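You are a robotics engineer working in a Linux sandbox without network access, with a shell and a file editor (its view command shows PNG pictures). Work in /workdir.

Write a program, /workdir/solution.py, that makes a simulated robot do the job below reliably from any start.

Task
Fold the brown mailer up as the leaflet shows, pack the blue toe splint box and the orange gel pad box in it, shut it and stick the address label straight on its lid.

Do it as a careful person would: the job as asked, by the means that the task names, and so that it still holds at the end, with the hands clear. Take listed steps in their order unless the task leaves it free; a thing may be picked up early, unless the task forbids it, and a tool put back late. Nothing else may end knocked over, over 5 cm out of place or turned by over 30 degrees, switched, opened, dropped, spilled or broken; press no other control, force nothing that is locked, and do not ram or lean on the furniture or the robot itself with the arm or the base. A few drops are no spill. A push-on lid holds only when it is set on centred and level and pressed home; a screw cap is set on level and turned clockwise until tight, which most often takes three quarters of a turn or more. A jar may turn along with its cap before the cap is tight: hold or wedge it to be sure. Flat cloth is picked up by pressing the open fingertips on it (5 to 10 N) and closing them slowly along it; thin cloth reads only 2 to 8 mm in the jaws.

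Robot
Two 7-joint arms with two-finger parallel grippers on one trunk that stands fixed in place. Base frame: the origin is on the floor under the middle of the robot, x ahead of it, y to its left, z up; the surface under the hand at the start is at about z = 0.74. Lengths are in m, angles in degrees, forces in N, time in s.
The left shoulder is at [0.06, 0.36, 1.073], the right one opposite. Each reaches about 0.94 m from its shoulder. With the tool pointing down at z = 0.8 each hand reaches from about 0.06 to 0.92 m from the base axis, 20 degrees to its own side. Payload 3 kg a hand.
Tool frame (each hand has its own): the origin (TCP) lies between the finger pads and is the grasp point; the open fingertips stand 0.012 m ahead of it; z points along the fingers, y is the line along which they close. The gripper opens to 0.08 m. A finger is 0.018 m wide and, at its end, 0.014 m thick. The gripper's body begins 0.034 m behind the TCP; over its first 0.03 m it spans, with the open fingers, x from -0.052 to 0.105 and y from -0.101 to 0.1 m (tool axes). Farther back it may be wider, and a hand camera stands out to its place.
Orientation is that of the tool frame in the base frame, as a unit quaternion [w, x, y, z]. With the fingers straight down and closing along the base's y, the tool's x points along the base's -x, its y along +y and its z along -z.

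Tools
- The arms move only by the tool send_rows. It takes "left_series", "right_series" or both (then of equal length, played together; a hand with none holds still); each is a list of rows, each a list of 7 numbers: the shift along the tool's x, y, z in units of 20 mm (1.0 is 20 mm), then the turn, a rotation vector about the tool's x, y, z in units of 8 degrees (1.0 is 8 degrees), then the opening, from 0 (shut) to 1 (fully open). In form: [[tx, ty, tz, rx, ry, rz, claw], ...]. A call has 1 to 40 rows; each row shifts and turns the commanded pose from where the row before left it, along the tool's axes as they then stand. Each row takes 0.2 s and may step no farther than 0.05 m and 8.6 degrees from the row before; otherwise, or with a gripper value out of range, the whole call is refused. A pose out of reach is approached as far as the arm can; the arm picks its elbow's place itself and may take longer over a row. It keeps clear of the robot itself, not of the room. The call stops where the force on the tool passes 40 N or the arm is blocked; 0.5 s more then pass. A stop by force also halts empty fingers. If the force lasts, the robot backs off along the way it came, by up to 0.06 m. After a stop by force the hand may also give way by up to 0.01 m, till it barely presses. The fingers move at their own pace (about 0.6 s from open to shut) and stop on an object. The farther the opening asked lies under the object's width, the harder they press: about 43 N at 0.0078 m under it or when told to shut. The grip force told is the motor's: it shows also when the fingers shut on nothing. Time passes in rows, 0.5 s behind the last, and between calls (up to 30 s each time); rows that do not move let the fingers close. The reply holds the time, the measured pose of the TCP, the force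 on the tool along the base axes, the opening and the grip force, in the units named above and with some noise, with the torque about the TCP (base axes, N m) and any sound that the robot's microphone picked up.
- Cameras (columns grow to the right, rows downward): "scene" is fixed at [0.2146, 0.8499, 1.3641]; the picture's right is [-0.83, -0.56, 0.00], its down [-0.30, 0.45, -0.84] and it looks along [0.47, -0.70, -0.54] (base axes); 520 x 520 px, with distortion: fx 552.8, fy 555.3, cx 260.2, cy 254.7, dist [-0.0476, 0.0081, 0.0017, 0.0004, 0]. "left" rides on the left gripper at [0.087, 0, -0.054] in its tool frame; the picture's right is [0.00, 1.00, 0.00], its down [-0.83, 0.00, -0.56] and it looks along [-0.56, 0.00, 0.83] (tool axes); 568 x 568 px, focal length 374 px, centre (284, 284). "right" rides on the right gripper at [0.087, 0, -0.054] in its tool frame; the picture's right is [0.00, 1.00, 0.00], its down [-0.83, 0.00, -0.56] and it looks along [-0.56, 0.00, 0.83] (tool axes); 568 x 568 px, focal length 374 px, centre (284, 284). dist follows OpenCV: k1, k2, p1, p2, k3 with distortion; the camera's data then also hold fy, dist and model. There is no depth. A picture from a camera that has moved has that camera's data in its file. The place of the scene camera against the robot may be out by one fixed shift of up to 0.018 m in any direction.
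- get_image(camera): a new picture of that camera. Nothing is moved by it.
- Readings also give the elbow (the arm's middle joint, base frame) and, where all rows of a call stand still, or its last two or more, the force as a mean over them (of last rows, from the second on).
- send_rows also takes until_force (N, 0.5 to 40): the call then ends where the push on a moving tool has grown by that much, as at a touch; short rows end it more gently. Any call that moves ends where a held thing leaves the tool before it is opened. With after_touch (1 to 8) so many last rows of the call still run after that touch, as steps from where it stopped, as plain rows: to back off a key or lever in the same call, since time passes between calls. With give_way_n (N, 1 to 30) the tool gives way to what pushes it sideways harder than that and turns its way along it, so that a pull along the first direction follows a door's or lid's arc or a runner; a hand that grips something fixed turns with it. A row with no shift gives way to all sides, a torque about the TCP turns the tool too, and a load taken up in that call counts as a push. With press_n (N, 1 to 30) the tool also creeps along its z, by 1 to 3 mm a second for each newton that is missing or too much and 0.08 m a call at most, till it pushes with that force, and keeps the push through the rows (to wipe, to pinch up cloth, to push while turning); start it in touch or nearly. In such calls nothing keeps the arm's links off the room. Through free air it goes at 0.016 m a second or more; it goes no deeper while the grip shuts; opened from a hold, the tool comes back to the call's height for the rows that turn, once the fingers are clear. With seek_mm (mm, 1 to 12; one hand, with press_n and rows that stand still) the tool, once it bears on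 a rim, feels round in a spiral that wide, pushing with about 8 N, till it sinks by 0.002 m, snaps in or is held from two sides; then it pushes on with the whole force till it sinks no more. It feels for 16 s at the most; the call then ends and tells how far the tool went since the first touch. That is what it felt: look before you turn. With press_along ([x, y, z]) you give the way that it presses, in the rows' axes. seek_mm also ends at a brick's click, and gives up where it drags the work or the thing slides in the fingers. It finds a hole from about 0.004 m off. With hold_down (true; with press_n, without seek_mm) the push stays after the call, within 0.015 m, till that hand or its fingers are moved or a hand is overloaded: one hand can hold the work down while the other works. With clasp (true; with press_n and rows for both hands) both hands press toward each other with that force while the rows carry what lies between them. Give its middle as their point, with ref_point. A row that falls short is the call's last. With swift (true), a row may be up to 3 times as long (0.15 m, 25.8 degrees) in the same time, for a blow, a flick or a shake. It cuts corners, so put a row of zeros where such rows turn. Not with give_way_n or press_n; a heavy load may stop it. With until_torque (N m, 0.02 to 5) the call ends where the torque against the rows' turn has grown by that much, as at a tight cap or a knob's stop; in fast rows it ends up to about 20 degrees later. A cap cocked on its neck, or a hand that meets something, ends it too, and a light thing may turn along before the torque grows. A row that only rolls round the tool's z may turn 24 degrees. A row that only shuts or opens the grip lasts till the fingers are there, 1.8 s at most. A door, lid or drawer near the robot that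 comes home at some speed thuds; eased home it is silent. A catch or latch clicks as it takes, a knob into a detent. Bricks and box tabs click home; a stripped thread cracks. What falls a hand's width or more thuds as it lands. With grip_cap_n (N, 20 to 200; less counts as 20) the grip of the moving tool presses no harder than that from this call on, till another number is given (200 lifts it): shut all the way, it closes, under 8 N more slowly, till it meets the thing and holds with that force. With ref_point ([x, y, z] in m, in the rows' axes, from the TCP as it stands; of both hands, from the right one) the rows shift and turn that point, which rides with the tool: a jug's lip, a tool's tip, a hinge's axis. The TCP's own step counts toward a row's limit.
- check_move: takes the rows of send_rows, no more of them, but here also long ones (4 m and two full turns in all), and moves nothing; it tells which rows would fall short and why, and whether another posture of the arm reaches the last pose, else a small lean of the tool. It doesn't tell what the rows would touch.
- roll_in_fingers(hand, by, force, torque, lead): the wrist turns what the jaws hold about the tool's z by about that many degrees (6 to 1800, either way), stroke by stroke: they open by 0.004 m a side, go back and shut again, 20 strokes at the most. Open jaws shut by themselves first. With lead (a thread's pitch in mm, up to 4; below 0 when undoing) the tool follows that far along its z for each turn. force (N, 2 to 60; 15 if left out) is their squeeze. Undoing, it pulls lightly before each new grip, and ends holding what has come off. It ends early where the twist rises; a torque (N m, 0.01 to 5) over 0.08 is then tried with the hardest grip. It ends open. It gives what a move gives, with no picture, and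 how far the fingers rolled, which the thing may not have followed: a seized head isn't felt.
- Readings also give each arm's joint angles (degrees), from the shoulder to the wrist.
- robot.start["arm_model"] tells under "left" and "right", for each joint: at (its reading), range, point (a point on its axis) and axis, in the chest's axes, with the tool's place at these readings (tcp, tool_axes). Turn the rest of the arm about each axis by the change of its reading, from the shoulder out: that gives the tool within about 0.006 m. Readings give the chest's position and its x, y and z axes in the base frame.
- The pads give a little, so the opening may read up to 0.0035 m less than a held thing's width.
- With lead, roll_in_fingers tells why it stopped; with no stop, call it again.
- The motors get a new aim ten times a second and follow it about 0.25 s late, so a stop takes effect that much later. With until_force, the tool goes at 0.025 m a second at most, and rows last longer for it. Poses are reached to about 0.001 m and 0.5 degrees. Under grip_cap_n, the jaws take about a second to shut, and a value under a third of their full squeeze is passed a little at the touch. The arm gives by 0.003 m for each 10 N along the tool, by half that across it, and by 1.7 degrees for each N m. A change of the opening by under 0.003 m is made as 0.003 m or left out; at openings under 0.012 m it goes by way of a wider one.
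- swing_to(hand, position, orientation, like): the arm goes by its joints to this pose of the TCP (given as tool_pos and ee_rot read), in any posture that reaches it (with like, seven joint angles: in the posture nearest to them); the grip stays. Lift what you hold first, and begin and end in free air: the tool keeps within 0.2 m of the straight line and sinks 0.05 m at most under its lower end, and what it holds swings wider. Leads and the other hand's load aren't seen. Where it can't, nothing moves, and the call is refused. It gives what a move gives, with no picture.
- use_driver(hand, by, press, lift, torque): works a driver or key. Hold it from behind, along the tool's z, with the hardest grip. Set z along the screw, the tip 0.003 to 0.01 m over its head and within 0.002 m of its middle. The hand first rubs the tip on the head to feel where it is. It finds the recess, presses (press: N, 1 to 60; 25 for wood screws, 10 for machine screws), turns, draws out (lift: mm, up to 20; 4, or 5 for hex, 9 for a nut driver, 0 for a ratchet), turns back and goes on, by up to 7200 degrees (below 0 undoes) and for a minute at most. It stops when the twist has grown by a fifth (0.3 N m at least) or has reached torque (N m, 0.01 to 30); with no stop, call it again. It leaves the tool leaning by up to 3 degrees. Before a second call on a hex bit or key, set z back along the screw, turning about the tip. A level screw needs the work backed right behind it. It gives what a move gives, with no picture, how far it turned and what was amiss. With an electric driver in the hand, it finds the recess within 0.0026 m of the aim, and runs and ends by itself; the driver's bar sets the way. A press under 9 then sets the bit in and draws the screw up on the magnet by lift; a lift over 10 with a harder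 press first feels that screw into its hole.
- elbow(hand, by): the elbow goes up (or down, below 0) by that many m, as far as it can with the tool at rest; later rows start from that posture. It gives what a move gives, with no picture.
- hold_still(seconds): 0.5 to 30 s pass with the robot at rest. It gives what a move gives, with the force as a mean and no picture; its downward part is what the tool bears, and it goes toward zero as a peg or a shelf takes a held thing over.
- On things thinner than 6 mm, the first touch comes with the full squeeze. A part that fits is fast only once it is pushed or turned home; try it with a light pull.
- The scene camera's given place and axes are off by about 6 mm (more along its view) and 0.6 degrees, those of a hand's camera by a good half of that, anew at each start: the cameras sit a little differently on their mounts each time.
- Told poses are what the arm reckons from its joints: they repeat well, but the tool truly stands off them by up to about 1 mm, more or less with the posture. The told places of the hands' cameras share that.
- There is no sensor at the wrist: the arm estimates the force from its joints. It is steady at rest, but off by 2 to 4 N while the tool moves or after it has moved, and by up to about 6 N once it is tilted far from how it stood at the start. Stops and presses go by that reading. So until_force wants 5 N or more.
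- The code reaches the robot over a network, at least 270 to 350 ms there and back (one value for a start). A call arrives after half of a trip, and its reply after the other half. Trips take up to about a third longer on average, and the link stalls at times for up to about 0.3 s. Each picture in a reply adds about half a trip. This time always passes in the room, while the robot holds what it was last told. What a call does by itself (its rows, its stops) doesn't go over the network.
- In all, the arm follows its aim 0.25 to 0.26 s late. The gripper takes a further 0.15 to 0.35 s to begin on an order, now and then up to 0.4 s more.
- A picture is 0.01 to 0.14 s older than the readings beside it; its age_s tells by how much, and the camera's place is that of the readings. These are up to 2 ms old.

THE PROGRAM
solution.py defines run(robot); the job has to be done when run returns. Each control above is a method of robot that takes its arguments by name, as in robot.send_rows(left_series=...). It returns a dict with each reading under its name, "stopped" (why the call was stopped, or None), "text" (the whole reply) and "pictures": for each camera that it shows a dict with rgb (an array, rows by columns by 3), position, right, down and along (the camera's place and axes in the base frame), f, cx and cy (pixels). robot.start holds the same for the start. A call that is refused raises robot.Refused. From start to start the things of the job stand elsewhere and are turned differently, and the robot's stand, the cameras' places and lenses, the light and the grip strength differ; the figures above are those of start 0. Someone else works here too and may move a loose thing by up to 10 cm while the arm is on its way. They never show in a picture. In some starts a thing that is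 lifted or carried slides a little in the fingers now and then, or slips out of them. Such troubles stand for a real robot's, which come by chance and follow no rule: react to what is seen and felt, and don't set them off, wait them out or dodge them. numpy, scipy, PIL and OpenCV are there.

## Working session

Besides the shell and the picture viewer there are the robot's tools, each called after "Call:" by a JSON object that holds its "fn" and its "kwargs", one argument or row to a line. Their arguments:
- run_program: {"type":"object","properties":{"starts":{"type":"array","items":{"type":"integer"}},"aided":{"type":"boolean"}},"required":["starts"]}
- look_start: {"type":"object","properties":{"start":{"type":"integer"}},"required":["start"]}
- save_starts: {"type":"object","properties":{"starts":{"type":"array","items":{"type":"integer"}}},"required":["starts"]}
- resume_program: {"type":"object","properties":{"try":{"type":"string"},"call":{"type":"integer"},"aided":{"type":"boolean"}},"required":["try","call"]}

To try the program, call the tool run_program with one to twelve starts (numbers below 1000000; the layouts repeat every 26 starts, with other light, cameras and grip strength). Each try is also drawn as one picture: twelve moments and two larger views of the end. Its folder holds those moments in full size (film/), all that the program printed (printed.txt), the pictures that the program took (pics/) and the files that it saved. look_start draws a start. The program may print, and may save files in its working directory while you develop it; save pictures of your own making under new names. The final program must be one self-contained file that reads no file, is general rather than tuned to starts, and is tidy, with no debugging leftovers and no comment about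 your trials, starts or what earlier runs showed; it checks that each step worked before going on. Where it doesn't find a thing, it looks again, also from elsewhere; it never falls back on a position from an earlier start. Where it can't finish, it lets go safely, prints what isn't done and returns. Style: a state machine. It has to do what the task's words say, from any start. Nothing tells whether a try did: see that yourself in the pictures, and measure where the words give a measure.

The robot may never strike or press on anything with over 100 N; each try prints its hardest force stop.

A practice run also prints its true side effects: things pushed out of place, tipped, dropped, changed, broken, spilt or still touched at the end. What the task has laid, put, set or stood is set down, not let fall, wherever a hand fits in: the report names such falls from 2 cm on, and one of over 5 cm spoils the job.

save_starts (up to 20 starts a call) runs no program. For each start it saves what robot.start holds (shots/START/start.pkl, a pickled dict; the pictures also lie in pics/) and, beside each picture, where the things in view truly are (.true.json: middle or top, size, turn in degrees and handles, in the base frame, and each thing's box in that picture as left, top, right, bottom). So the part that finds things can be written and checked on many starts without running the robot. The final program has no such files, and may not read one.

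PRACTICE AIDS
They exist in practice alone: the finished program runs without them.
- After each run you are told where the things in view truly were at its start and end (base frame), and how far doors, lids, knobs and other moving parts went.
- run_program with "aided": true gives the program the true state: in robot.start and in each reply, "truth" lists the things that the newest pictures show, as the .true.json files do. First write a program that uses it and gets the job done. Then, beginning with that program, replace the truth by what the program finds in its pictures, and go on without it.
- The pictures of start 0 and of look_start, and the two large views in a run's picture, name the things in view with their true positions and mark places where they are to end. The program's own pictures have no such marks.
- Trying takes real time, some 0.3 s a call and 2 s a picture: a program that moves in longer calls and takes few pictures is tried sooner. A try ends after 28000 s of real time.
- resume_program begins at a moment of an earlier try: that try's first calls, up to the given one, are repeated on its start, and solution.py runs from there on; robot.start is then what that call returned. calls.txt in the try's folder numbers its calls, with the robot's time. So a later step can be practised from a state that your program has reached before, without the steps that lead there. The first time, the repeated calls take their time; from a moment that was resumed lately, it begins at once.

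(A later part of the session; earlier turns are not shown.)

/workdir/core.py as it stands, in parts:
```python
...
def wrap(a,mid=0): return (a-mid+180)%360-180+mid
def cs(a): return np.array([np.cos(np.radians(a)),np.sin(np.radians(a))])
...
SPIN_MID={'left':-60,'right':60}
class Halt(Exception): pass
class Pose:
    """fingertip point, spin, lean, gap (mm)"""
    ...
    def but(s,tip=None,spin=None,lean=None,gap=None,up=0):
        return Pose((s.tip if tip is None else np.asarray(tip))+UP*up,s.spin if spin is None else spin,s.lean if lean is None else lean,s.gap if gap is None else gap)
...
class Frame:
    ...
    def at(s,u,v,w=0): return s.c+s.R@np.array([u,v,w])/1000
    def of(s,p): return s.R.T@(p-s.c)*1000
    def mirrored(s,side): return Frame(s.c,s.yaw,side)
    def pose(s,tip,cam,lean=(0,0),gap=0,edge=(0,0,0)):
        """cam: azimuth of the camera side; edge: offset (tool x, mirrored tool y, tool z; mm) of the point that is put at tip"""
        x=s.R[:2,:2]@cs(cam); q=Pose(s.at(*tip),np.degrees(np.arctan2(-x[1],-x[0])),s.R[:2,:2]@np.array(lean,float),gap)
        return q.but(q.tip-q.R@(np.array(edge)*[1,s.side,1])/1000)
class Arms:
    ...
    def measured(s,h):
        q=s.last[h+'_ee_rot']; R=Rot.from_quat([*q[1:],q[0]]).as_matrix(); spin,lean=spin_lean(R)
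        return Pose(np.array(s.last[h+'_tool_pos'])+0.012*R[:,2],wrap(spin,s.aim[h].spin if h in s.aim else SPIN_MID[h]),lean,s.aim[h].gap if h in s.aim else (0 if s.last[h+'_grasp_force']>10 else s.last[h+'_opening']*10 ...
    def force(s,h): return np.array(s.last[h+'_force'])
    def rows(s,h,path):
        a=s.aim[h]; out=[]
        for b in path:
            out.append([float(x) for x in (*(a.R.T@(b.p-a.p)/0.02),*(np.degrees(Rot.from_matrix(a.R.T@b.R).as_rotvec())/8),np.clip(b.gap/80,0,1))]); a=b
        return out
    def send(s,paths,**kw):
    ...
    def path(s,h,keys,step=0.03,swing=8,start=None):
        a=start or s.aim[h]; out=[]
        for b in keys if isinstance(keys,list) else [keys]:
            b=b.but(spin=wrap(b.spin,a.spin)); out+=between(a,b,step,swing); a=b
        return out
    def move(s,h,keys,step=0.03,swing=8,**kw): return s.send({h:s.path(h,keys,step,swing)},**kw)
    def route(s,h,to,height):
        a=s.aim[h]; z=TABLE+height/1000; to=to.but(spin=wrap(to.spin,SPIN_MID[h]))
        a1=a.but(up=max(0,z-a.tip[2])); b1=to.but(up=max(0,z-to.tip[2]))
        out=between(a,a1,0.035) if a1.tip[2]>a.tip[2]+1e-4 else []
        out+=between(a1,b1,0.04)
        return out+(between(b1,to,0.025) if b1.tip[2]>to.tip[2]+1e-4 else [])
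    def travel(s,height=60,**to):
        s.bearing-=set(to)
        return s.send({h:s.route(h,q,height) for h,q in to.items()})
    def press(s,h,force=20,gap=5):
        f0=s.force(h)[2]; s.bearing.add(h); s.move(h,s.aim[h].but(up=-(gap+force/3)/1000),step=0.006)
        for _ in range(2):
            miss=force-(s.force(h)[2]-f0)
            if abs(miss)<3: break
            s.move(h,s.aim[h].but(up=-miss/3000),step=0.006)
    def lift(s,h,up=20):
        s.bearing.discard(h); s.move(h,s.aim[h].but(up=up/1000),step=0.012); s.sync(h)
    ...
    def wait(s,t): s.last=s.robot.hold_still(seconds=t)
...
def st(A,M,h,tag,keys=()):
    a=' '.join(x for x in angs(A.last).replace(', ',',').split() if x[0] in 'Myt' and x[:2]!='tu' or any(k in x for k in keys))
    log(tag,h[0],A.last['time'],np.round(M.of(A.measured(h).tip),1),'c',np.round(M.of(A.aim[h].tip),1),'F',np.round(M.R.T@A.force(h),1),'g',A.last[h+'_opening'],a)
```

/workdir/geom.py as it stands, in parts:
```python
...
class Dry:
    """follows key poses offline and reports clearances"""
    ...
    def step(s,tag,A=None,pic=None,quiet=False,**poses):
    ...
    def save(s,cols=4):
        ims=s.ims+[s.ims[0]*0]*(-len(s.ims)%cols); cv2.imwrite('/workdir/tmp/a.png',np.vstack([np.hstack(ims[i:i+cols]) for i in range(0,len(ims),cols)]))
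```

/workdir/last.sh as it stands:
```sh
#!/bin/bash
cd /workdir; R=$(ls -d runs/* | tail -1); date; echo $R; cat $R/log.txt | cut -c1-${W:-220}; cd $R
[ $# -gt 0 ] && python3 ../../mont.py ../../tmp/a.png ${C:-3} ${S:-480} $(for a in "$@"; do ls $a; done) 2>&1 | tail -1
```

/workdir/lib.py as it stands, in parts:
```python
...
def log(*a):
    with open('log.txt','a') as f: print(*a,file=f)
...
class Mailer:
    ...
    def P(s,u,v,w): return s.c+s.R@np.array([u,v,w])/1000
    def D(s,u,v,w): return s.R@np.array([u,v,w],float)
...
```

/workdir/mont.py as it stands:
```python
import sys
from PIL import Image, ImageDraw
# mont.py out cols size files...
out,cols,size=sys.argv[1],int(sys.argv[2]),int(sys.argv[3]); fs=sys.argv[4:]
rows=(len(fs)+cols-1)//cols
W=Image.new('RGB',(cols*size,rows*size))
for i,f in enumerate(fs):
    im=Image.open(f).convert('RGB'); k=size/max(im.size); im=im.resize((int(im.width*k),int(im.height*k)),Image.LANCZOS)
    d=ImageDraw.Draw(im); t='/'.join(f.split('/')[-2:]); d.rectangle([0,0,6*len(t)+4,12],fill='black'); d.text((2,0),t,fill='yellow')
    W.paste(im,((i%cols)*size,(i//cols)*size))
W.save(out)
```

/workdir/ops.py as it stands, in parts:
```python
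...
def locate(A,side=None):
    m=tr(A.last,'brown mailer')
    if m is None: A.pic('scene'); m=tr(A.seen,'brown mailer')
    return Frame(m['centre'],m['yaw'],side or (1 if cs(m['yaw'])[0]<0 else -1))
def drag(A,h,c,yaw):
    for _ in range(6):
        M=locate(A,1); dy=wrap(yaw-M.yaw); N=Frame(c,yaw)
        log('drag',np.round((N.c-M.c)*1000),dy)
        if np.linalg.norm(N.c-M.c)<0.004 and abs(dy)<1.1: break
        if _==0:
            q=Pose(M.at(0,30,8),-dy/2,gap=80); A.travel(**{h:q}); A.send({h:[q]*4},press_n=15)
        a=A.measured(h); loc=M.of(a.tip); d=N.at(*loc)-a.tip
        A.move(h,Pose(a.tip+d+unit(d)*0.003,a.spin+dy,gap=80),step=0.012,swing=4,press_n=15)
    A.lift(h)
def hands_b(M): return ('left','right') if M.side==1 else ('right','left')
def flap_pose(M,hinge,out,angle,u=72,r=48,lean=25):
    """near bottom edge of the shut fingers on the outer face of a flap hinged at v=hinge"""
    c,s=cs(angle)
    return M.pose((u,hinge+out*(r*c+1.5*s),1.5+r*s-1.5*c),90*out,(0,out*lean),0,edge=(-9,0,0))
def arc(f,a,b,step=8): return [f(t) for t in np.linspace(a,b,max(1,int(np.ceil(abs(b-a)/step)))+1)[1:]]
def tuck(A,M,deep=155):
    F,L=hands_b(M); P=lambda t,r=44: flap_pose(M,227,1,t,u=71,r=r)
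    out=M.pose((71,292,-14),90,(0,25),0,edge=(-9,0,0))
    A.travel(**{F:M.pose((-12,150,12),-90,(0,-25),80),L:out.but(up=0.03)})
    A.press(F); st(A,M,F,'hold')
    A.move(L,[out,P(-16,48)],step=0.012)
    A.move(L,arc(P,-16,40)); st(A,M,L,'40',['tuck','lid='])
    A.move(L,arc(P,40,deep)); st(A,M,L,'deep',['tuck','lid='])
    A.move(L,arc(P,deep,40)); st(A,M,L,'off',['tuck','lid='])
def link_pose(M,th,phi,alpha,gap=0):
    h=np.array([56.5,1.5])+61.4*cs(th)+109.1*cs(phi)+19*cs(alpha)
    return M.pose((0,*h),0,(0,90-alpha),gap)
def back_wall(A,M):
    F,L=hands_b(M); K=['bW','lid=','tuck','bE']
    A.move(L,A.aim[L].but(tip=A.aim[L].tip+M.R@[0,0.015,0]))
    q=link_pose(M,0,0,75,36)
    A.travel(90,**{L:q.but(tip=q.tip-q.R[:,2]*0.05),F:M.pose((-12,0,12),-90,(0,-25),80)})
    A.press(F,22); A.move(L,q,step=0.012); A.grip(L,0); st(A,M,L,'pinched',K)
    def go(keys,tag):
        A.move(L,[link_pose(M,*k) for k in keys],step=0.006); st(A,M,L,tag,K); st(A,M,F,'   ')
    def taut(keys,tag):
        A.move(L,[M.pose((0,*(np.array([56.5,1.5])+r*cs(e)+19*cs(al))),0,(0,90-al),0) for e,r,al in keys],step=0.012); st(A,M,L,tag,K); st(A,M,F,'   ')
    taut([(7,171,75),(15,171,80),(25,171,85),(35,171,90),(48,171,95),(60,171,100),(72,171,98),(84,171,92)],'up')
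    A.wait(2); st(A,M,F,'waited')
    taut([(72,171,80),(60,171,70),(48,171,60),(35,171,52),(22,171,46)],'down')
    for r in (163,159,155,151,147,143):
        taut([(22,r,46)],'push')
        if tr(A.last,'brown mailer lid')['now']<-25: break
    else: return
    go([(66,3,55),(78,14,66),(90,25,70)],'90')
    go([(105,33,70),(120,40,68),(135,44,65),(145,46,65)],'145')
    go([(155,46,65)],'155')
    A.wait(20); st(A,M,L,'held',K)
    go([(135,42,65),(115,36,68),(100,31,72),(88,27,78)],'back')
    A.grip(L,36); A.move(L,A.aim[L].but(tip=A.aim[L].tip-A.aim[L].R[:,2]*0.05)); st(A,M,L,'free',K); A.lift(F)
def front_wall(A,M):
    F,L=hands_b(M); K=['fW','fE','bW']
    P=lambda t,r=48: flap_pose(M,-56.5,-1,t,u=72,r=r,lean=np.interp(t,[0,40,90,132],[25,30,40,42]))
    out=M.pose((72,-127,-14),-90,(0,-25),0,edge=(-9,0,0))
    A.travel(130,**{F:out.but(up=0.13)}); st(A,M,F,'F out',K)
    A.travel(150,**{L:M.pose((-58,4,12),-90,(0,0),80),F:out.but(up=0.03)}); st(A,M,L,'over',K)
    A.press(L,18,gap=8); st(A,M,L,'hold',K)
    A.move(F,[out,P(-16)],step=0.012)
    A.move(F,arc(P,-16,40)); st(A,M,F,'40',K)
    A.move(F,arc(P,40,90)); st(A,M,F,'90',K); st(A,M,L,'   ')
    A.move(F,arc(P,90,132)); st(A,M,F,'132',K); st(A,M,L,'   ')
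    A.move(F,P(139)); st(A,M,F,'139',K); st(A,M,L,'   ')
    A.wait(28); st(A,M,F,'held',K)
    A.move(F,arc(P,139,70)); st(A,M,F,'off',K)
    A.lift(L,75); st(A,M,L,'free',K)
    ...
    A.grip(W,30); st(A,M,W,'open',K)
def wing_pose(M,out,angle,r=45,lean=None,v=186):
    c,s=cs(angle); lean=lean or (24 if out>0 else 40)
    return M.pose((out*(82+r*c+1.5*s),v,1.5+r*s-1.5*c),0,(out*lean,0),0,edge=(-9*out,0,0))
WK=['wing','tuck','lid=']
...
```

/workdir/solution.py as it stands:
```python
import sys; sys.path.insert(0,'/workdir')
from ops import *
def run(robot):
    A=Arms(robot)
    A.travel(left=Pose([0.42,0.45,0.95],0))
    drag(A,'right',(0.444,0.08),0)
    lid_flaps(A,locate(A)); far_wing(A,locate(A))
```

View /workdir/runs/033_start9/film.png

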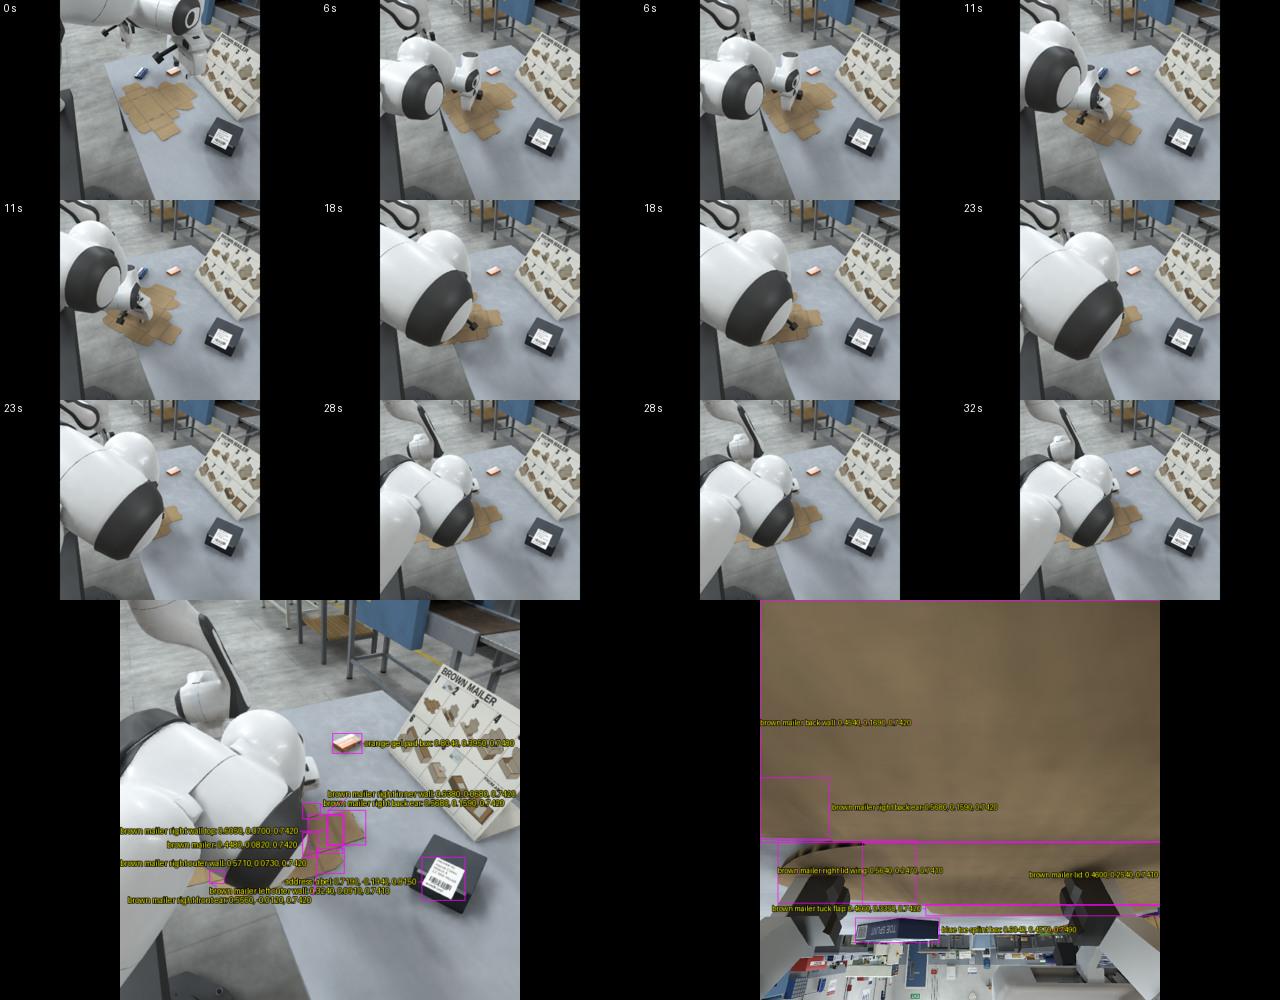

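```bash
cd /workdir && python3 - <<'EOF'
s=open('ops.py').read()
a=s.index('def drag'); b=s.index('def hands_b')
s=s[:a]+'''def drag(A,h,c,yaw):
    N=Frame(c,yaw)
    for k in range(5):
        M=locate(A,1); dy=wrap(yaw-M.yaw)
        log('drag',np.round((N.c-M.c)*1000),dy)
        if np.linalg.norm(N.c-M.c)<0.004 and abs(dy)<1.1: break
        if k==0:
            q=M.pose((124,0,8),180,gap=76); A.travel(**{h:q}); A.send({h:[q]*4},press_n=15)
        a=A.measured(h); loc=M.of(a.tip); n=int(max(abs(dy)/4,np.linalg.norm(N.c-M.c)/0.012))+1
        A.move(h,[Pose(Frame(M.c+(N.c-M.c)*t,M.yaw+dy*t).at(*loc),a.spin+dy*t,gap=76) for t in np.arange(1,n+1)/n],press_n=15); st(A,N,h,'dragged')
    A.lift(h)
'''+s[b:]
s=s.replace("A.move(L,[out,P(-16,48)],step=0.012)\n    A.move(L,arc(P,-16,40)); st(A,M,L,'40',WK)","A.feel(L,out); A.move(L,P(-16,48),step=0.012)\n    A.move(L,arc(P,-16,40)); st(A,M,L,'40',WK)")
s=s.replace("A.move(F,[out,P(-16)],step=0.012)","A.feel(F,out); A.move(F,P(-16),step=0.012)")
open('ops.py','w').write(s)
s=open('core.py').read()
s=s.replace("    def lift(s","    def feel(s,h,to,force=12):\n        if not s.move(h,to,step=0.005,until_force=force): raise Halt('met something')\n    def lift(s")
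open('core.py','w').write(s)
EOF
sed -i 's/(0.444,0.08)/(0.432,0.08)/' solution.py
```

```text
(no output)
```

Call:
{"fn": "run_program", "kwargs": {
  "starts": [9],
  "aided": true
}}

```text
start 9: the program crashed; ended at 54 s after 20 calls; force stops 0; side effects: parcel lid is still touched; parcel right dust is still touched; picture: runs/034_start9/film.png
truly, at the start (base frame, m): brown mailer middle [0.536, 0.162, 0.741], turned -81.0 degrees; blue toe splint box middle [0.604, 0.457, 0.749], turned 46.0 degrees; brown mailer inside top [0.54, 0.163, 0.743], turned -81.0 degrees; orange gel pad box middle [0.804, 0.395, 0.748], turned 15.0 degrees; address label middle [0.719, -0.194, 0.815], turned -58.0 degrees; brown mailer left inner wall middle [0.507, 0.351, 0.741], turned to 0.0 degrees (shut 90.0, open 0.0); brown mailer left wall top middle [0.512, 0.318, 0.741], turned to 0.0 degrees (shut 90.0, open 0.0); brown mailer left outer wall middle [0.517, 0.285, 0.741], turned to -0.0 degrees (shut 90.0, open 0.0); brown mailer left back ear middle [0.603, 0.289, 0.741], turned to 0.0 degrees (shut 90.0, open 0.0); brown mailer left front ear middle [0.434, 0.263, 0.741], turned to -0.0 degrees (shut 90.0, open 0.0); brown mailer right inner wall middle [0.565, -0.027, 0.741], turned to 0.0 degrees (shut 90.0, open 0.0); brown mailer right wall top middle [0.56, 0.006, 0.741], turned to 0.0 degrees (shut 90.0, open 0.0); brown mailer right outer wall middle [0.555, 0.04, 0.741], turned to -0.0 degrees (shut 90.0, open 0.0); brown mailer right back ear middle [0.638, 0.062, 0.741], turned to 0.0 degrees (shut 90.0, open 0.0); brown mailer left lid wing middle [0.691, 0.292, 0.741], turned to 0.0 degrees (shut 90.0, open 0.0); label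 feeder middle [0.755, -0.172, 0.777], turned -58.0 degrees
truly, at the end (base frame, m): brown mailer middle [0.433, 0.082, 0.742], turned 0.0 degrees; blue toe splint box middle [0.604, 0.457, 0.749], turned 46.0 degrees; orange gel pad box middle [0.804, 0.395, 0.748], turned 15.0 degrees; address label middle [0.719, -0.194, 0.815], turned -58.0 degrees; brown mailer right lid wing middle [0.539, 0.254, 0.741], turned to -0.0 degrees (shut 90.0, open 0.0); brown mailer lid middle [0.434, 0.254, 0.741], turned to 0.0 degrees (shut 90.0, open 0.0); brown mailer right back ear middle [0.549, 0.167, 0.742], turned to 0.1 degrees (shut 90.0, open 0.0); brown mailer back wall middle [0.434, 0.169, 0.741], turned to -0.0 degrees (shut 90.0, open 0.0); brown mailer tuck flap middle [0.435, 0.306, 0.768], turned to 96.3 degrees (shut 90.0, open 0.0); brown mailer left lid wing middle [0.33, 0.256, 0.741], turned to 0.0 degrees (shut 90.0, open 0.0); brown mailer left back ear middle [0.319, 0.168, 0.741], turned to 0.0 degrees (shut 90.0, open 0.0); brown mailer right outer wall middle [0.557, 0.081, 0.742], turned to -0.0 degrees (shut 90.0, open 0.0); brown mailer right wall top middle [0.591, 0.081, 0.742], turned to 0.2 degrees (shut 90.0, open 0.0); brown mailer right inner wall middle [0.624, 0.081, 0.742], turned to -0.0 degrees (shut 90.0, open 0.0); brown mailer left outer wall middle [0.309, 0.083, 0.741], turned to -0.3 degrees (shut 90.0, open 0.0); brown mailer left wall top middle [0.275, 0.083, 0.741], turned to 0.0 degrees (shut 90.0, open 0.0)
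truly, parts that move: brown mailer left inner wall turns from 90 (shut) to 0 (open) degrees: 0 at the start, 0 to 0 on the way, 0 at the end; brown mailer left wall top turns from 90 (shut) to 0 (open) degrees: 0 at the start, 0 to 0 on the way, 0 at the end; brown mailer left outer wall turns from 90 (shut) to 0 (open) degrees: -0 at the start, -0.3 to -0 on the way, -0.3 at the end; brown mailer left back ear turns from 90 (shut) to 0 (open) degrees: 0 at the start, 0 to 0 on the way, 0 at the end; brown mailer left front ear turns from 90 (shut) to 0 (open) degrees: -0 at the start, -0 to -0 on the way, -0 at the end; brown mailer right inner wall turns from 90 (shut) to 0 (open) degrees: 0 at the start, 0 to 0 on the way, -0 at the end; brown mailer right wall top turns from 90 (shut) to 0 (open) degrees: 0 at the start, 0 to 0.2 on the way, 0.2 at the end; brown mailer right outer wall turns from 90 (shut) to 0 (open) degrees: -0 at the start, -0 to -0 on the way, -0 at the end
Traceback (most recent call last):
  File "solution.py", line 7, in run
    lid_flaps(A,locate(A)); far_wing(A,locate(A))
    ~~~~~~~~~^^^^^^^^^^^^^
  File "/workdir/ops.py", line 130, in lid_flaps
    A.travel(80,**{L:out}); A.move(L,P(-16,45),step=0.012); st(A,M,L,'under',WK)
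    ~~~~~~~~^^^^^^^^^^^^^^
  File "/workdir/core.py", line 86, in travel
    return s.send({h:s.route(h,q,height) for h,q in to.items()})
           ~~~~~~^^^^^^^^^^^^^^^^^^^^^^^^^^^^^^^^^^^^^^^^^^^^^^^
  File "/workdir/core.py", line 66, in send
    if short: raise Halt(short[0])
              ^^^^^^^^^^^^^^^^^^^^
core.Halt: left hand out of reach, approached as far as the arm can
```

```bash
cd /workdir && ./last.sh
```

```text
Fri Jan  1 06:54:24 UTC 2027
runs/034_start9
drag [-104.  -82.    0.] 81.0
dragged r 11.7 [126.9   0.1   2.7] c [126.9   0.1   2.7] F [ 3.  -2.3 14.5] g 0.077 M[0.452,0.118,0.741] y-23 t0
drag [-20. -38.   0.] 23.0
dragged r 13.7 [113.8   7.2   2.9] c [113.8   7.2   2.9] F [ 2.6  1.  15.5] g 0.077 M[0.437,0.097,0.741] y-9 t0
drag [ -5. -17.   0.] 9.0
dragged r 15.2 [107.9   7.7   3.1] c [107.9   7.7   3.1] F [ 1.1  0.9 13.3] g 0.077 M[0.433,0.088,0.741] y-4 t0
drag [-1. -8.  0.] 4.0
dragged r 16.5 [106.4   7.8   3. ] c [106.4   7.8   3. ] F [ 1.7  0.5 15.7] g 0.077 M[0.432,0.084,0.741] y-2 t0
drag [ 0. -4.  0.] 2.0
dragged r 17.6 [104.8   7.4   3. ] c [104.8   7.4   3. ] F [ 0.1  1.1 13.8] g 0.077 M[0.432,0.082,0.741] y-1 t0
  sync right [-1.3 -2.3 -8.7]
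hold r 25.9 [-58.9 150.9   6.5] c [-58.  150.   -4.3] F [ 4.1 -4.6 19.2] g 0.0801 M[0.432,0.082,0.742] y-1 t0
40 l 31.7 [ 72.1 270.6  24.3] c [ 71.  269.8  24.8] F [ 0.2  3.5 -1.3] g 0.0 M[0.433,0.082,0.742] y0 t0 Llidwing=0 lid=3.1 Rlidwing=-1.7 tuck=37
deep l 35.6 [ 71.3 194.4  15.1] c [ 71.  194.3  14.2] F [0.1 2.2 6.9] g 0.0 M[0.433,0.082,0.742] y0 t0 Llidwing=0 lid=0 Rlidwing=-0 tuck=161.6
    r 35.6 [-59.  150.8   6.6] c [-58.  150.   -4.3] F [ 2.8 -4.4 18.5] g 0.0801 M[0.433,0.082,0.742] y0 t0
off l 49.9 [ 71.4 258.7  35.1] c [ 71.  258.5  35.1] F [-0.9 -0.7  1.8] g 0.0 M[0.433,0.082,0.742] y0 t0 Llidwing=0 lid=0 Rlidwing=-0 tuck=96.3
  TEXT left hand out of reach, approached as far as the arm can: row 13 (row 13: the arm would meet the robot's body; short by 0.003 m and 3.0 degrees)
```

```bash
cd /workdir && tail -4 runs/034_start9/calls.txt && cat > solution.py <<'EOF'
import sys; sys.path.insert(0,'/workdir')
from ops import *
def check(A,h,path,tag):
    r=A.robot.check_move(**{h+'_series':A.rows(h,path)})
    log(tag,r['text'][:260].replace('\n',' | '))
def run(robot):
    A=Arms(robot); M=locate(A); F,L=hands_b(M)
    log(A.last['left_joint angles'],A.last['left_elbow'],A.last['right_joint angles'])
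    for lu,lv in ((8,0),(12,0),(16,0),(20,0),(16,12),(20,12),(24,12),(20,20)):
        q=M.pose((143,186,-16),0,(lu,lv),0,edge=(-9,0,0))
        check(A,L,A.route(L,q,80),(lu,lv))
    for cam in (20,40):
        q=M.pose((143,190,-16),cam,20*cs(cam),0,edge=(-9,0,0))
        check(A,L,A.route(L,q,80),('cam',cam))
EOF
```

```text
17 35.6 s send_rows
18 46.4 s hold_still
19 49.9 s send_rows
20 54.0 s send_rows
```

Call:
{"fn": "resume_program", "kwargs": {
  "try": "034_start9",
  "call": 19,
  "aided": true
}}

```text
start 9: the program ran to its end; ended at 54 s after 10 calls; force stops 0; side effects: parcel lid is still touched; parcel right dust is still touched; picture: runs/035_start9/film.png
truly, at the start (base frame, m): brown mailer middle [0.536, 0.162, 0.741], turned -81.0 degrees; blue toe splint box middle [0.604, 0.457, 0.749], turned 46.0 degrees; brown mailer inside top [0.54, 0.163, 0.743], turned -81.0 degrees; orange gel pad box middle [0.804, 0.395, 0.748], turned 15.0 degrees; address label middle [0.719, -0.194, 0.815], turned -58.0 degrees; brown mailer left inner wall middle [0.507, 0.351, 0.741], turned to 0.0 degrees (shut 90.0, open 0.0); brown mailer left wall top middle [0.512, 0.318, 0.741], turned to 0.0 degrees (shut 90.0, open 0.0); brown mailer left outer wall middle [0.517, 0.285, 0.741], turned to -0.0 degrees (shut 90.0, open 0.0); brown mailer left back ear middle [0.603, 0.289, 0.741], turned to 0.0 degrees (shut 90.0, open 0.0); brown mailer left front ear middle [0.434, 0.263, 0.741], turned to -0.0 degrees (shut 90.0, open 0.0); brown mailer right inner wall middle [0.565, -0.027, 0.741], turned to 0.0 degrees (shut 90.0, open 0.0); brown mailer right wall top middle [0.56, 0.006, 0.741], turned to 0.0 degrees (shut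 90.0, open 0.0); brown mailer right outer wall middle [0.555, 0.04, 0.741], turned to -0.0 degrees (shut 90.0, open 0.0); brown mailer right back ear middle [0.638, 0.062, 0.741], turned to 0.0 degrees (shut 90.0, open 0.0); brown mailer left lid wing middle [0.691, 0.292, 0.741], turned to 0.0 degrees (shut 90.0, open 0.0); label feeder middle [0.755, -0.172, 0.777], turned -58.0 degrees
truly, at the end (base frame, m): brown mailer middle [0.433, 0.082, 0.742], turned 0.0 degrees; blue toe splint box middle [0.604, 0.457, 0.749], turned 46.0 degrees; orange gel pad box middle [0.804, 0.395, 0.748], turned 15.0 degrees; address label middle [0.719, -0.194, 0.815], turned -58.0 degrees; brown mailer right lid wing middle [0.539, 0.254, 0.741], turned to -0.0 degrees (shut 90.0, open 0.0); brown mailer lid middle [0.434, 0.254, 0.741], turned to 0.0 degrees (shut 90.0, open 0.0); brown mailer tuck flap middle [0.434, 0.306, 0.768], turned to 96.3 degrees (shut 90.0, open 0.0); brown mailer right back ear middle [0.549, 0.167, 0.742], turned to 0.1 degrees (shut 90.0, open 0.0); brown mailer back wall middle [0.434, 0.169, 0.741], turned to -0.0 degrees (shut 90.0, open 0.0); brown mailer left lid wing middle [0.33, 0.256, 0.741], turned to 0.0 degrees (shut 90.0, open 0.0); brown mailer right outer wall middle [0.557, 0.081, 0.742], turned to -0.0 degrees (shut 90.0, open 0.0); brown mailer right wall top middle [0.591, 0.081, 0.742], turned to 0.2 degrees (shut 90.0, open 0.0); brown mailer left back ear middle [0.319, 0.168, 0.741], turned to 0.0 degrees (shut 90.0, open 0.0); brown mailer right inner wall middle [0.624, 0.081, 0.742], turned to -0.0 degrees (shut 90.0, open 0.0); brown mailer left outer wall middle [0.309, 0.083, 0.741], turned to -0.3 degrees (shut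 90.0, open 0.0); brown mailer right front ear middle [0.548, -0.004, 0.742], turned to 0.0 degrees (shut 90.0, open 0.0)
truly, parts that move: brown mailer left inner wall turns from 90 (shut) to 0 (open) degrees: 0 at the start, 0 to 0 on the way, 0 at the end; brown mailer left wall top turns from 90 (shut) to 0 (open) degrees: 0 at the start, 0 to 0 on the way, 0 at the end; brown mailer left outer wall turns from 90 (shut) to 0 (open) degrees: -0 at the start, -0.3 to -0 on the way, -0.3 at the end; brown mailer left back ear turns from 90 (shut) to 0 (open) degrees: 0 at the start, 0 to 0 on the way, 0 at the end; brown mailer left front ear turns from 90 (shut) to 0 (open) degrees: -0 at the start, -0 to -0 on the way, -0 at the end; brown mailer right inner wall turns from 90 (shut) to 0 (open) degrees: 0 at the start, 0 to 0 on the way, -0 at the end; brown mailer right wall top turns from 90 (shut) to 0 (open) degrees: 0 at the start, 0 to 0.2 on the way, 0.2 at the end; brown mailer right outer wall turns from 90 (shut) to 0 (open) degrees: -0 at the start, -0 to -0 on the way, -0 at the end
```

```bash
cd /workdir && W=330 ./last.sh
```

```text
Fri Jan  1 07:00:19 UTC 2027
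runs/035_start9
[19.8, 9.2, -19.5, 161.7, 72.1, 29.7, -160.0] [0.189, 0.3431, 1.373] [25.9, 58.3, 28.3, 94.3, -17.9, 14.6, -34.5]
(8, 0) left hand would fall short: row 9, 10, 11, 12, 13, 14 (row 9: joint 4 at its end (1 is at the shoulder); short by 0.008 m and 6.0 degrees; another posture of the arm reaches the last pose)
(12, 0) left hand would fall short: row 8, 9, 10, 11, 12, 13, 14 (row 8: joint 4 at its end (1 is at the shoulder); short by 0.003 m and 2.0 degrees; another posture of the arm reaches the last pose)
(16, 0) left hand would fall short: row 8, 9, 14, 15, 16, 17, 18 (row 8: joint 4 at its end (1 is at the shoulder); short by 0.006 m and 4.0 degrees; another posture of the arm reaches the last pose)
(20, 0) left hand would fall short: row 14, 15, 16, 17, 18, 19 (row 14: the arm would meet the robot's body; short by 0.009 m and 7.0 degrees; another posture of the arm reaches the last pose)
(16, 12) left hand would fall short: row 8, 9, 10, 11, 12, 13, 14 (row 8: joint 4 at its end (1 is at the shoulder); short by 0.009 m and 7.0 degrees; another posture of the arm reaches the last pose)
(20, 12) left hand would fall short: row 14 (row 14: joint 3, 5 at its end (1 is at the shoulder); short by 0.004 m and 2.0 degrees; another posture of the arm reaches the last pose)
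(24, 12) left hand would fall short: row 15, 16, 17, 18 (row 15: the arm would meet the robot's body; short by 0.02 m and 0.0 degrees; no clear posture reaches the last pose from here; it does with the tool turned by [-9.0, 10.0, -6.0] degrees about the base axes)
(20, 20) left hand would fall short: row 8, 12, 13, 14 (row 8: joint 4 at its end (1 is at the shoulder); short by 0.006 m and 4.0 degrees; another posture of the arm reaches the last pose)
('cam', 20) left hand would fall short: row 12 (row 12: joint 3, 5 at its end (1 is at the shoulder); short by 0.011 m and 7.0 degrees; another posture of the arm reaches the last pose)
('cam', 40) left hand would fall short: row 6, 7, 8, 9 (row 6: joint 4 at its end (1 is at the shoulder); short by 0.015 m and 7.0 degrees; another posture of the arm reaches the last pose)
```

```bash
cd /workdir && python3 - <<'EOF'
s=open('ops.py').read()
a=s.index('def wing_pose')
s=s[:a]+'''def wing_pose(M,angle,r=43,lean=25,v=192):
    c,s=cs(angle)
    return M.pose((82+r*c+1.5*s,v,1.5+r*s-1.5*c),0,(lean,0),0,edge=(-9,0,0))
def wing_hold(M,w=12): return M.pose((-62,146,w),-90,(0,-18),80)
WK=['wing','tuck','lid=']
def wing(A,M,deep=148):
    W,H=hands_b(M); P=lambda t,r=43: wing_pose(M,t,r)
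    out=P(-16,64)
    A.travel(90,**{H:wing_hold(M),W:out.but(up=0.03)}); A.press(H,22); st(A,M,H,'hold',WK)
    A.feel(W,out); A.move(W,P(-16,45),step=0.012); st(A,M,W,'under',WK)
    A.move(W,arc(P,-16,40)); st(A,M,W,'40',WK)
    A.move(W,arc(P,40,deep)); st(A,M,W,'deep',WK); st(A,M,H,'   '); A.wait(5)
    A.move(W,arc(P,deep,60)); st(A,M,W,'off',WK)
    A.lift(H,15)
def tuck_pose(M,t,r=44): return flap_pose(M,227,1,t,u=np.interp(t,[10,70],[71,25]),r=r)
def tuck_hold(M,w=12): return M.pose((-18,142,w),-90,(0,-25),56)
def tuck(A,M,deep=160):
    F,L=hands_b(M); P=lambda t,r=44: tuck_pose(M,t,r)
    out=M.pose((71,292,-14),90,(0,25),0,edge=(-9,0,0))
    A.travel(90,**{F:tuck_hold(M),L:out.but(up=0.03)})
    A.press(F,22); st(A,M,F,'hold')
    A.feel(L,out); A.move(L,P(-16,48),step=0.012)
    A.move(L,arc(P,-16,40)); st(A,M,L,'40',WK)
    A.move(L,arc(P,40,deep)); st(A,M,L,'deep',WK); st(A,M,F,'   '); A.wait(10)
    A.move(L,arc(P,deep,60)); st(A,M,L,'off',WK)
'''
a=s.index('def tuck(A,M,deep=155)'); b=s.index('def link_pose'); s=s[:a]+s[b:]
open('ops.py','w').write(s)
EOF
cat > d4.py <<'EOF'
from geom import *; import lib
from ops import *
edge=0.40
M=Frame([edge+0.155,0.08],90,1); D=Dry(lib.Mailer(M.c,M.yaw),edge)
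for side,n in ((1,'Rlidwing'),(-1,'Llidwing')):
    N=M.mirrored(side); W,H=hands_b(N)
    D.step('hold',**{H:wing_hold(N,7).t(),W:wing_pose(N,-16,64).t()})
    for t in (40,90,148): D.step(t,{n:t},**{W:wing_pose(N,t).t()},pic=(100,25) if t==148 else None)
    D.A[n]=86
M=Frame([edge+0.032,0.08],0,-1); A=D.A; ims=D.ims; D=Dry(lib.Mailer(M.c,M.yaw),edge); D.A=A; D.ims=ims
D.step('hold',right=tuck_hold(M,7).t(),left=tuck_pose(M,-16).t())
for t in (40,90,130,160): D.step(t,{'tuck':t},left=tuck_pose(M,t).t(),pic=(170,20) if t==160 else None,quiet=True)
D.step('pinch',{'tuck':90},right=M.pose((-25,-12,7),-90,(0,-25),80).t(),left=link_pose(M,0,0,80).t())
for th,ph,al in ((84,84,92),(90,25,70),(135,44,65),(155,46,65)):
    D.step(th,{'bW':th,'lid':ph-th,'tuck':al-ph},left=link_pose(M,th,ph,al).t(),pic=(170,20) if th==155 else None,quiet=True)
D.save()
EOF
python3 d4.py
```

```text
hold r UNREACHED 302 | L: J51,26,-27,154,105,35,-166 | R:pad-/lid+1 pad+/Llidwing+1 J111,81,-74,116,87,90,119
40 L:pad/Rlidwing-3 J53,15,-25,157,97,28,-155 | R:pad-/lid+1 pad+/Llidwing+1
90 AA 24 | L:pad/Rlidwing+0 J55,12,-22,157,95,25,-148 | R:pad-/lid+1 pad+/Llidwing+1
148 HH body/body 13 | AA -14 | L:pad/Rlidwing+0 J56,18,-18,152,102,25,-150 | R:pad-/lid+1 pad+/Llidwing+1
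hold r UNREACHED 50 | L:pad+/lid+1 J49,25,-17,139,30,36,-174 | R: J-3,44,36,126,164,-6,119
40 r UNREACHED 82 | L:pad+/lid+1 | R:pad/Llidwing-3 J-1,39,39,125,164,-10,119
90 r UNREACHED 107 | L:pad+/lid+1 | R:pad/Llidwing+0 J4,37,38,122,164,-13,119
148 r UNREACHED 123 | HH body/body 13 | AA -2 | L:pad+/lid+1 | R:pad/Llidwing+0 J13,41,33,115,164,-13,119
hold L:pad/tuck-4 fing/tuck+0 J40,27,-39,156,91,42,-175 | R:pad+/lid+0 pad-/lid+0 J30,53,25,104,-11,9,-37
40 L:pad/tuck-4 | R:pad+/lid+0 pad-/lid+0
90 L:pad/tuck+0 | R:pad+/lid+0 pad-/lid+0
130 L:pad/tuck+0 | R:pad+/lid+0 pad-/lid+0
160 HH block/block 8 | L:pad/tuck-1 | R:pad+/lid+0 pad-/lid+0
pinch L:pad/tuck-7 fing/tuck-8 J44,20,-29,152,69,20,-51 | R:pad+/base+1 pad-/base+1 J8,44,32,127,-14,-0,-46
84 L:pad/tuck-1 fing/tuck+1 | R:pad+/base+1 pad-/base+1
90 L:pad/tuck-1 fing/tuck+1 | R:pad+/base+1 pad-/base+1
135 L:pad/tuck-1 fing/tuck+1 | R:pad+/base+1 pad-/base+1
155 L:pad/tuck-1 fing/tuck+1 | R:pad+/base+1 pad-/base+1 body/Rlidwing+2
```

```bash
cd /workdir && python3 - <<'EOF'
s=open('ops.py').read()
s=s.replace("def wing_hold(M,w=12): return M.pose((-62,146,w),-90,(0,-18),80)","def wing_hold(M,w=11): return M.pose((-30,113,w),180,(-15,0),44)")
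s=s.replace("[71,25]","[71,32]").replace("M.pose((-18,142,w),-90,(0,-25),56)","M.pose((-20,144,w),-90,(0,-24),50)")
s=s.replace("F:M.pose((-12,0,12),-90,(0,-25),80)})\n    A.press(F,22); A.move(L,q","F:M.pose((-25,-22,12),-90,(0,-22),80)})\n    A.press(F,22); A.move(L,q")
s=s.replace("q=link_pose(M,0,0,75,36)","q=link_pose(M,0,0,88,36)").replace("taut([(7,171,75),(15,171,80),(25,171,85),(35,171,90)","taut([(7,171,90),(15,171,92),(25,171,95),(35,171,98)")
a=s.index('def drag'); b=s.index('def hands_b')
s=s[:a]+'''def drag(A,h,c,yaw,u=124,gain=1.35):
    N=Frame(c,yaw)
    for k in range(8):
        M=locate(A,1); dy=wrap(yaw-M.yaw)
        log('drag',np.round((N.c-M.c)*1000),dy)
        if np.linalg.norm(N.c-M.c)<0.004 and abs(dy)<1.6: break
        f=min(1,70/max(abs(dy),1)); n=int(f*max(abs(dy)/4,np.linalg.norm(N.c-M.c)/0.012))+2
        q=M.pose((u,0,8),180,gap=76); want=SPIN_MID[h]/2-gain*f*dy/2
        q=q.but(spin=want+(q.spin-want+90)%180-90); A.travel(40 if k else 70,**{h:q}); A.send({h:[q]*3},press_n=15)
        a=A.measured(h); loc=M.of(a.tip)
        A.move(h,[Pose(Frame(M.c+(N.c-M.c)*t,M.yaw+dy*t).at(*loc),a.spin+gain*dy*t,gap=76) for t in f*np.arange(1,n+1)/n],press_n=15)
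        A.lift(h,30)
'''+s[b:]
open('ops.py','w').write(s)
EOF
cat > solution.py <<'EOF'
import sys; sys.path.insert(0,'/workdir')
from ops import *
def run(robot):
    A=Arms(robot); edge=0.40
    A.travel(left=Pose([0.42,0.45,0.95],-60))
    drag(A,'right',(0.55,0.08),0); A.travel(right=Pose([0.45,-0.3,0.95],60))
    drag(A,'left',(edge+0.155,0.08),90)
    wing(A,locate(A,1)); wing(A,locate(A,-1))
    A.travel(120,right=Pose([0.45,-0.3,0.95],60))
    drag(A,'left',(edge+0.032,0.08),0)
    A.travel(150,left=Pose([0.42,0.42,0.9],-90))
    tuck(A,locate(A)); back_wall(A,locate(A)); front_wall(A,locate(A))
EOF
```

```text
(no output)
```

Call:
{"fn": "run_program", "kwargs": {
  "starts": [9],
  "aided": true
}}

```text
start 9: the program crashed; ended at 11 s after 4 calls; force stops 1, the hardest at 40 N; side effects: none; picture: runs/036_start9/film.png
truly, at the start (base frame, m): brown mailer middle [0.536, 0.162, 0.741], turned -81.0 degrees; blue toe splint box middle [0.604, 0.457, 0.749], turned 46.0 degrees; brown mailer inside top [0.54, 0.163, 0.743], turned -81.0 degrees; orange gel pad box middle [0.804, 0.395, 0.748], turned 15.0 degrees; address label middle [0.719, -0.194, 0.815], turned -58.0 degrees; brown mailer left inner wall middle [0.507, 0.351, 0.741], turned to 0.0 degrees (shut 90.0, open 0.0); brown mailer left wall top middle [0.512, 0.318, 0.741], turned to 0.0 degrees (shut 90.0, open 0.0); brown mailer left outer wall middle [0.517, 0.285, 0.741], turned to -0.0 degrees (shut 90.0, open 0.0); brown mailer left back ear middle [0.603, 0.289, 0.741], turned to 0.0 degrees (shut 90.0, open 0.0); brown mailer left front ear middle [0.434, 0.263, 0.741], turned to -0.0 degrees (shut 90.0, open 0.0); brown mailer right inner wall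 middle [0.565, -0.027, 0.741], turned to 0.0 degrees (shut 90.0, open 0.0); brown mailer right wall top middle [0.56, 0.006, 0.741], turned to 0.0 degrees (shut 90.0, open 0.0); brown mailer right outer wall middle [0.555, 0.04, 0.741], turned to -0.0 degrees (shut 90.0, open 0.0); brown mailer right back ear middle [0.638, 0.062, 0.741], turned to 0.0 degrees (shut 90.0, open 0.0); brown mailer left lid wing middle [0.691, 0.292, 0.741], turned to 0.0 degrees (shut 90.0, open 0.0); label feeder middle [0.755, -0.172, 0.777], turned -58.0 degrees
truly, at the end (base frame, m): brown mailer middle [0.536, 0.115, 0.742], turned -44.0 degrees; blue toe splint box middle [0.604, 0.457, 0.749], turned 46.0 degrees; brown mailer inside top [0.539, 0.118, 0.743], turned -44.0 degrees; orange gel pad box middle [0.804, 0.395, 0.748], turned 15.0 degrees; address label middle [0.719, -0.194, 0.815], turned -58.0 degrees; brown mailer right outer wall middle [0.624, 0.028, 0.741], turned to -0.0 degrees (shut 90.0, open 0.0); brown mailer right wall top middle [0.649, 0.004, 0.742], turned to 0.2 degrees (shut 90.0, open 0.0); brown mailer right back ear middle [0.678, 0.095, 0.741], turned to -0.0 degrees (shut 90.0, open 0.0); brown mailer right inner wall middle [0.672, -0.019, 0.742], turned to 0.0 degrees (shut 90.0, open 0.0); brown mailer right front ear middle [0.558, -0.027, 0.742], turned to 0.0 degrees (shut 90.0, open 0.0); brown mailer back wall middle [0.597, 0.177, 0.741], turned to -0.0 degrees (shut 90.0, open 0.0); brown mailer right lid wing middle [0.732, 0.165, 0.742], turned to 0.0 degrees (shut 90.0, open 0.0); brown mailer front wall middle [0.475, 0.053, 0.742], turned to 0.0 degrees (shut 90.0, open 0.0); brown mailer lid middle [0.657, 0.238, 0.741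], turned to 0.0 degrees (shut 90.0, open 0.0); label feeder middle [0.755, -0.172, 0.777], turned -58.0 degrees; brown mailer left back ear middle [0.514, 0.256, 0.741], turned to 0.0 degrees (shut 90.0, open 0.0)
truly, parts that move: brown mailer left inner wall turns from 90 (shut) to 0 (open) degrees: 0 at the start, 0 to 0 on the way, 0 at the end; brown mailer left wall top turns from 90 (shut) to 0 (open) degrees: 0 at the start, 0 to 0 on the way, 0 at the end; brown mailer left outer wall turns from 90 (shut) to 0 (open) degrees: -0 at the start, -0 to -0 on the way, 0 at the end; brown mailer left back ear turns from 90 (shut) to 0 (open) degrees: 0 at the start, 0 to 0 on the way, 0 at the end; brown mailer left front ear turns from 90 (shut) to 0 (open) degrees: -0 at the start, -0 to -0 on the way, 0 at the end; brown mailer right inner wall turns from 90 (shut) to 0 (open) degrees: 0 at the start, 0 to 0 on the way, 0 at the end; brown mailer right wall top turns from 90 (shut) to 0 (open) degrees: 0 at the start, 0 to 0.2 on the way, 0.2 at the end; brown mailer right outer wall turns from 90 (shut) to 0 (open) degrees: -0 at the start, -0 to -0 on the way, -0 at the end
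Traceback (most recent call last):
  File "solution.py", line 6, in run
    drag(A,'right',(0.55,0.08),0); A.travel(right=Pose([0.45,-0.3,0.95],60))
    ~~~~^^^^^^^^^^^^^^^^^^^^^^^^^
  File "/workdir/ops.py", line 16, in drag
    A.move(h,[Pose(Frame(M.c+(N.c-M.c)*t,M.yaw+dy*t).at(*loc),a.spin+gain*dy*t,gap=76) for t in f*np.arange(1,n+1)/n],press_n=15)
    ~~~~~~^^^^^^^^^^^^^^^^^^^^^^^^^^^^^^^^^^^^^^^^^^^^^^^^^^^^^^^^^^^^^^^^^^^^^^^^^^^^^^^^^^^^^^^^^^^^^^^^^^^^^^^^^^^^^^^^^^^^^^^
  File "/workdir/core.py", line 77, in move
    def move(s,h,keys,step=0.03,swing=8,**kw): return s.send({h:s.path(h,keys,step,swing)},**kw)
                                                      ~~~~~~^^^^^^^^^^^^^^^^^^^^^^^^^^^^^^^^^^^^
  File "/workdir/core.py", line 69, in send
    if 'limit' in s.last['stopped'] or not('until_force' in kw): raise Halt(s.last['stopped'])
                                                                 ^^^^^^^^^^^^^^^^^^^^^^^^^^^^^
core.Halt: stopped in row 13 (right hand): the force on the tool passed its limit at 40 N (the readings are from after the stop); the commanded pose is now the measured one
```

```bash
cd /workdir && ./last.sh
```

```text
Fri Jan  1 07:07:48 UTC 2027
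runs/036_start9
drag [ 14. -82.   0.] 81.0
STOP stopped in row 13 (right hand): the force on the tool passed its limit at 40 N (the readin
```

```bash
cd /workdir && cat > solution.py <<'EOF'
import sys; sys.path.insert(0,'/workdir')
from ops import *
def run(robot):
    A=Arms(robot); h='right'
    A.travel(left=Pose([0.42,0.45,0.95],-60)); sg=1
    for u,v,cam,f,sw in ((124,0,180,7,4),(124,0,180,14,4),(124,0,180,24,4),(124,0,180,14,1.5),(124,0,180,14,8),(190,0,180,14,4),(112,130,180,14,4),(0,0,180,14,4),(0,0,90,14,4),(112,-45,180,14,4)):
        M=locate(A,1); q=M.pose((u,v,9),cam,gap=78); q=q.but(spin=wrap(q.spin,30)); q=q.but(spin=30+(q.spin-30+90)%180-90)
        A.travel(30,**{h:q}); A.press(h,f,6); a=A.aim[h]; f0=A.force(h); m0=A.measured(h)
        try: A.move(h,a.but(spin=a.spin+30*sg),swing=sw)
        except Halt: pass
        N=locate(A,1); log((u,v,cam,f,sw),'F',f0,A.force(h),'T',A.last[h+'_moment'],'hand',round(A.measured(h).spin-m0.spin,1),'blank',wrap(N.yaw-M.yaw),'slip',np.round(N.of(A.measured(h).tip)-M.of(m0.tip),1))
        A.lift(h,25); sg=-sg
EOF
```

```text
(no output)
```

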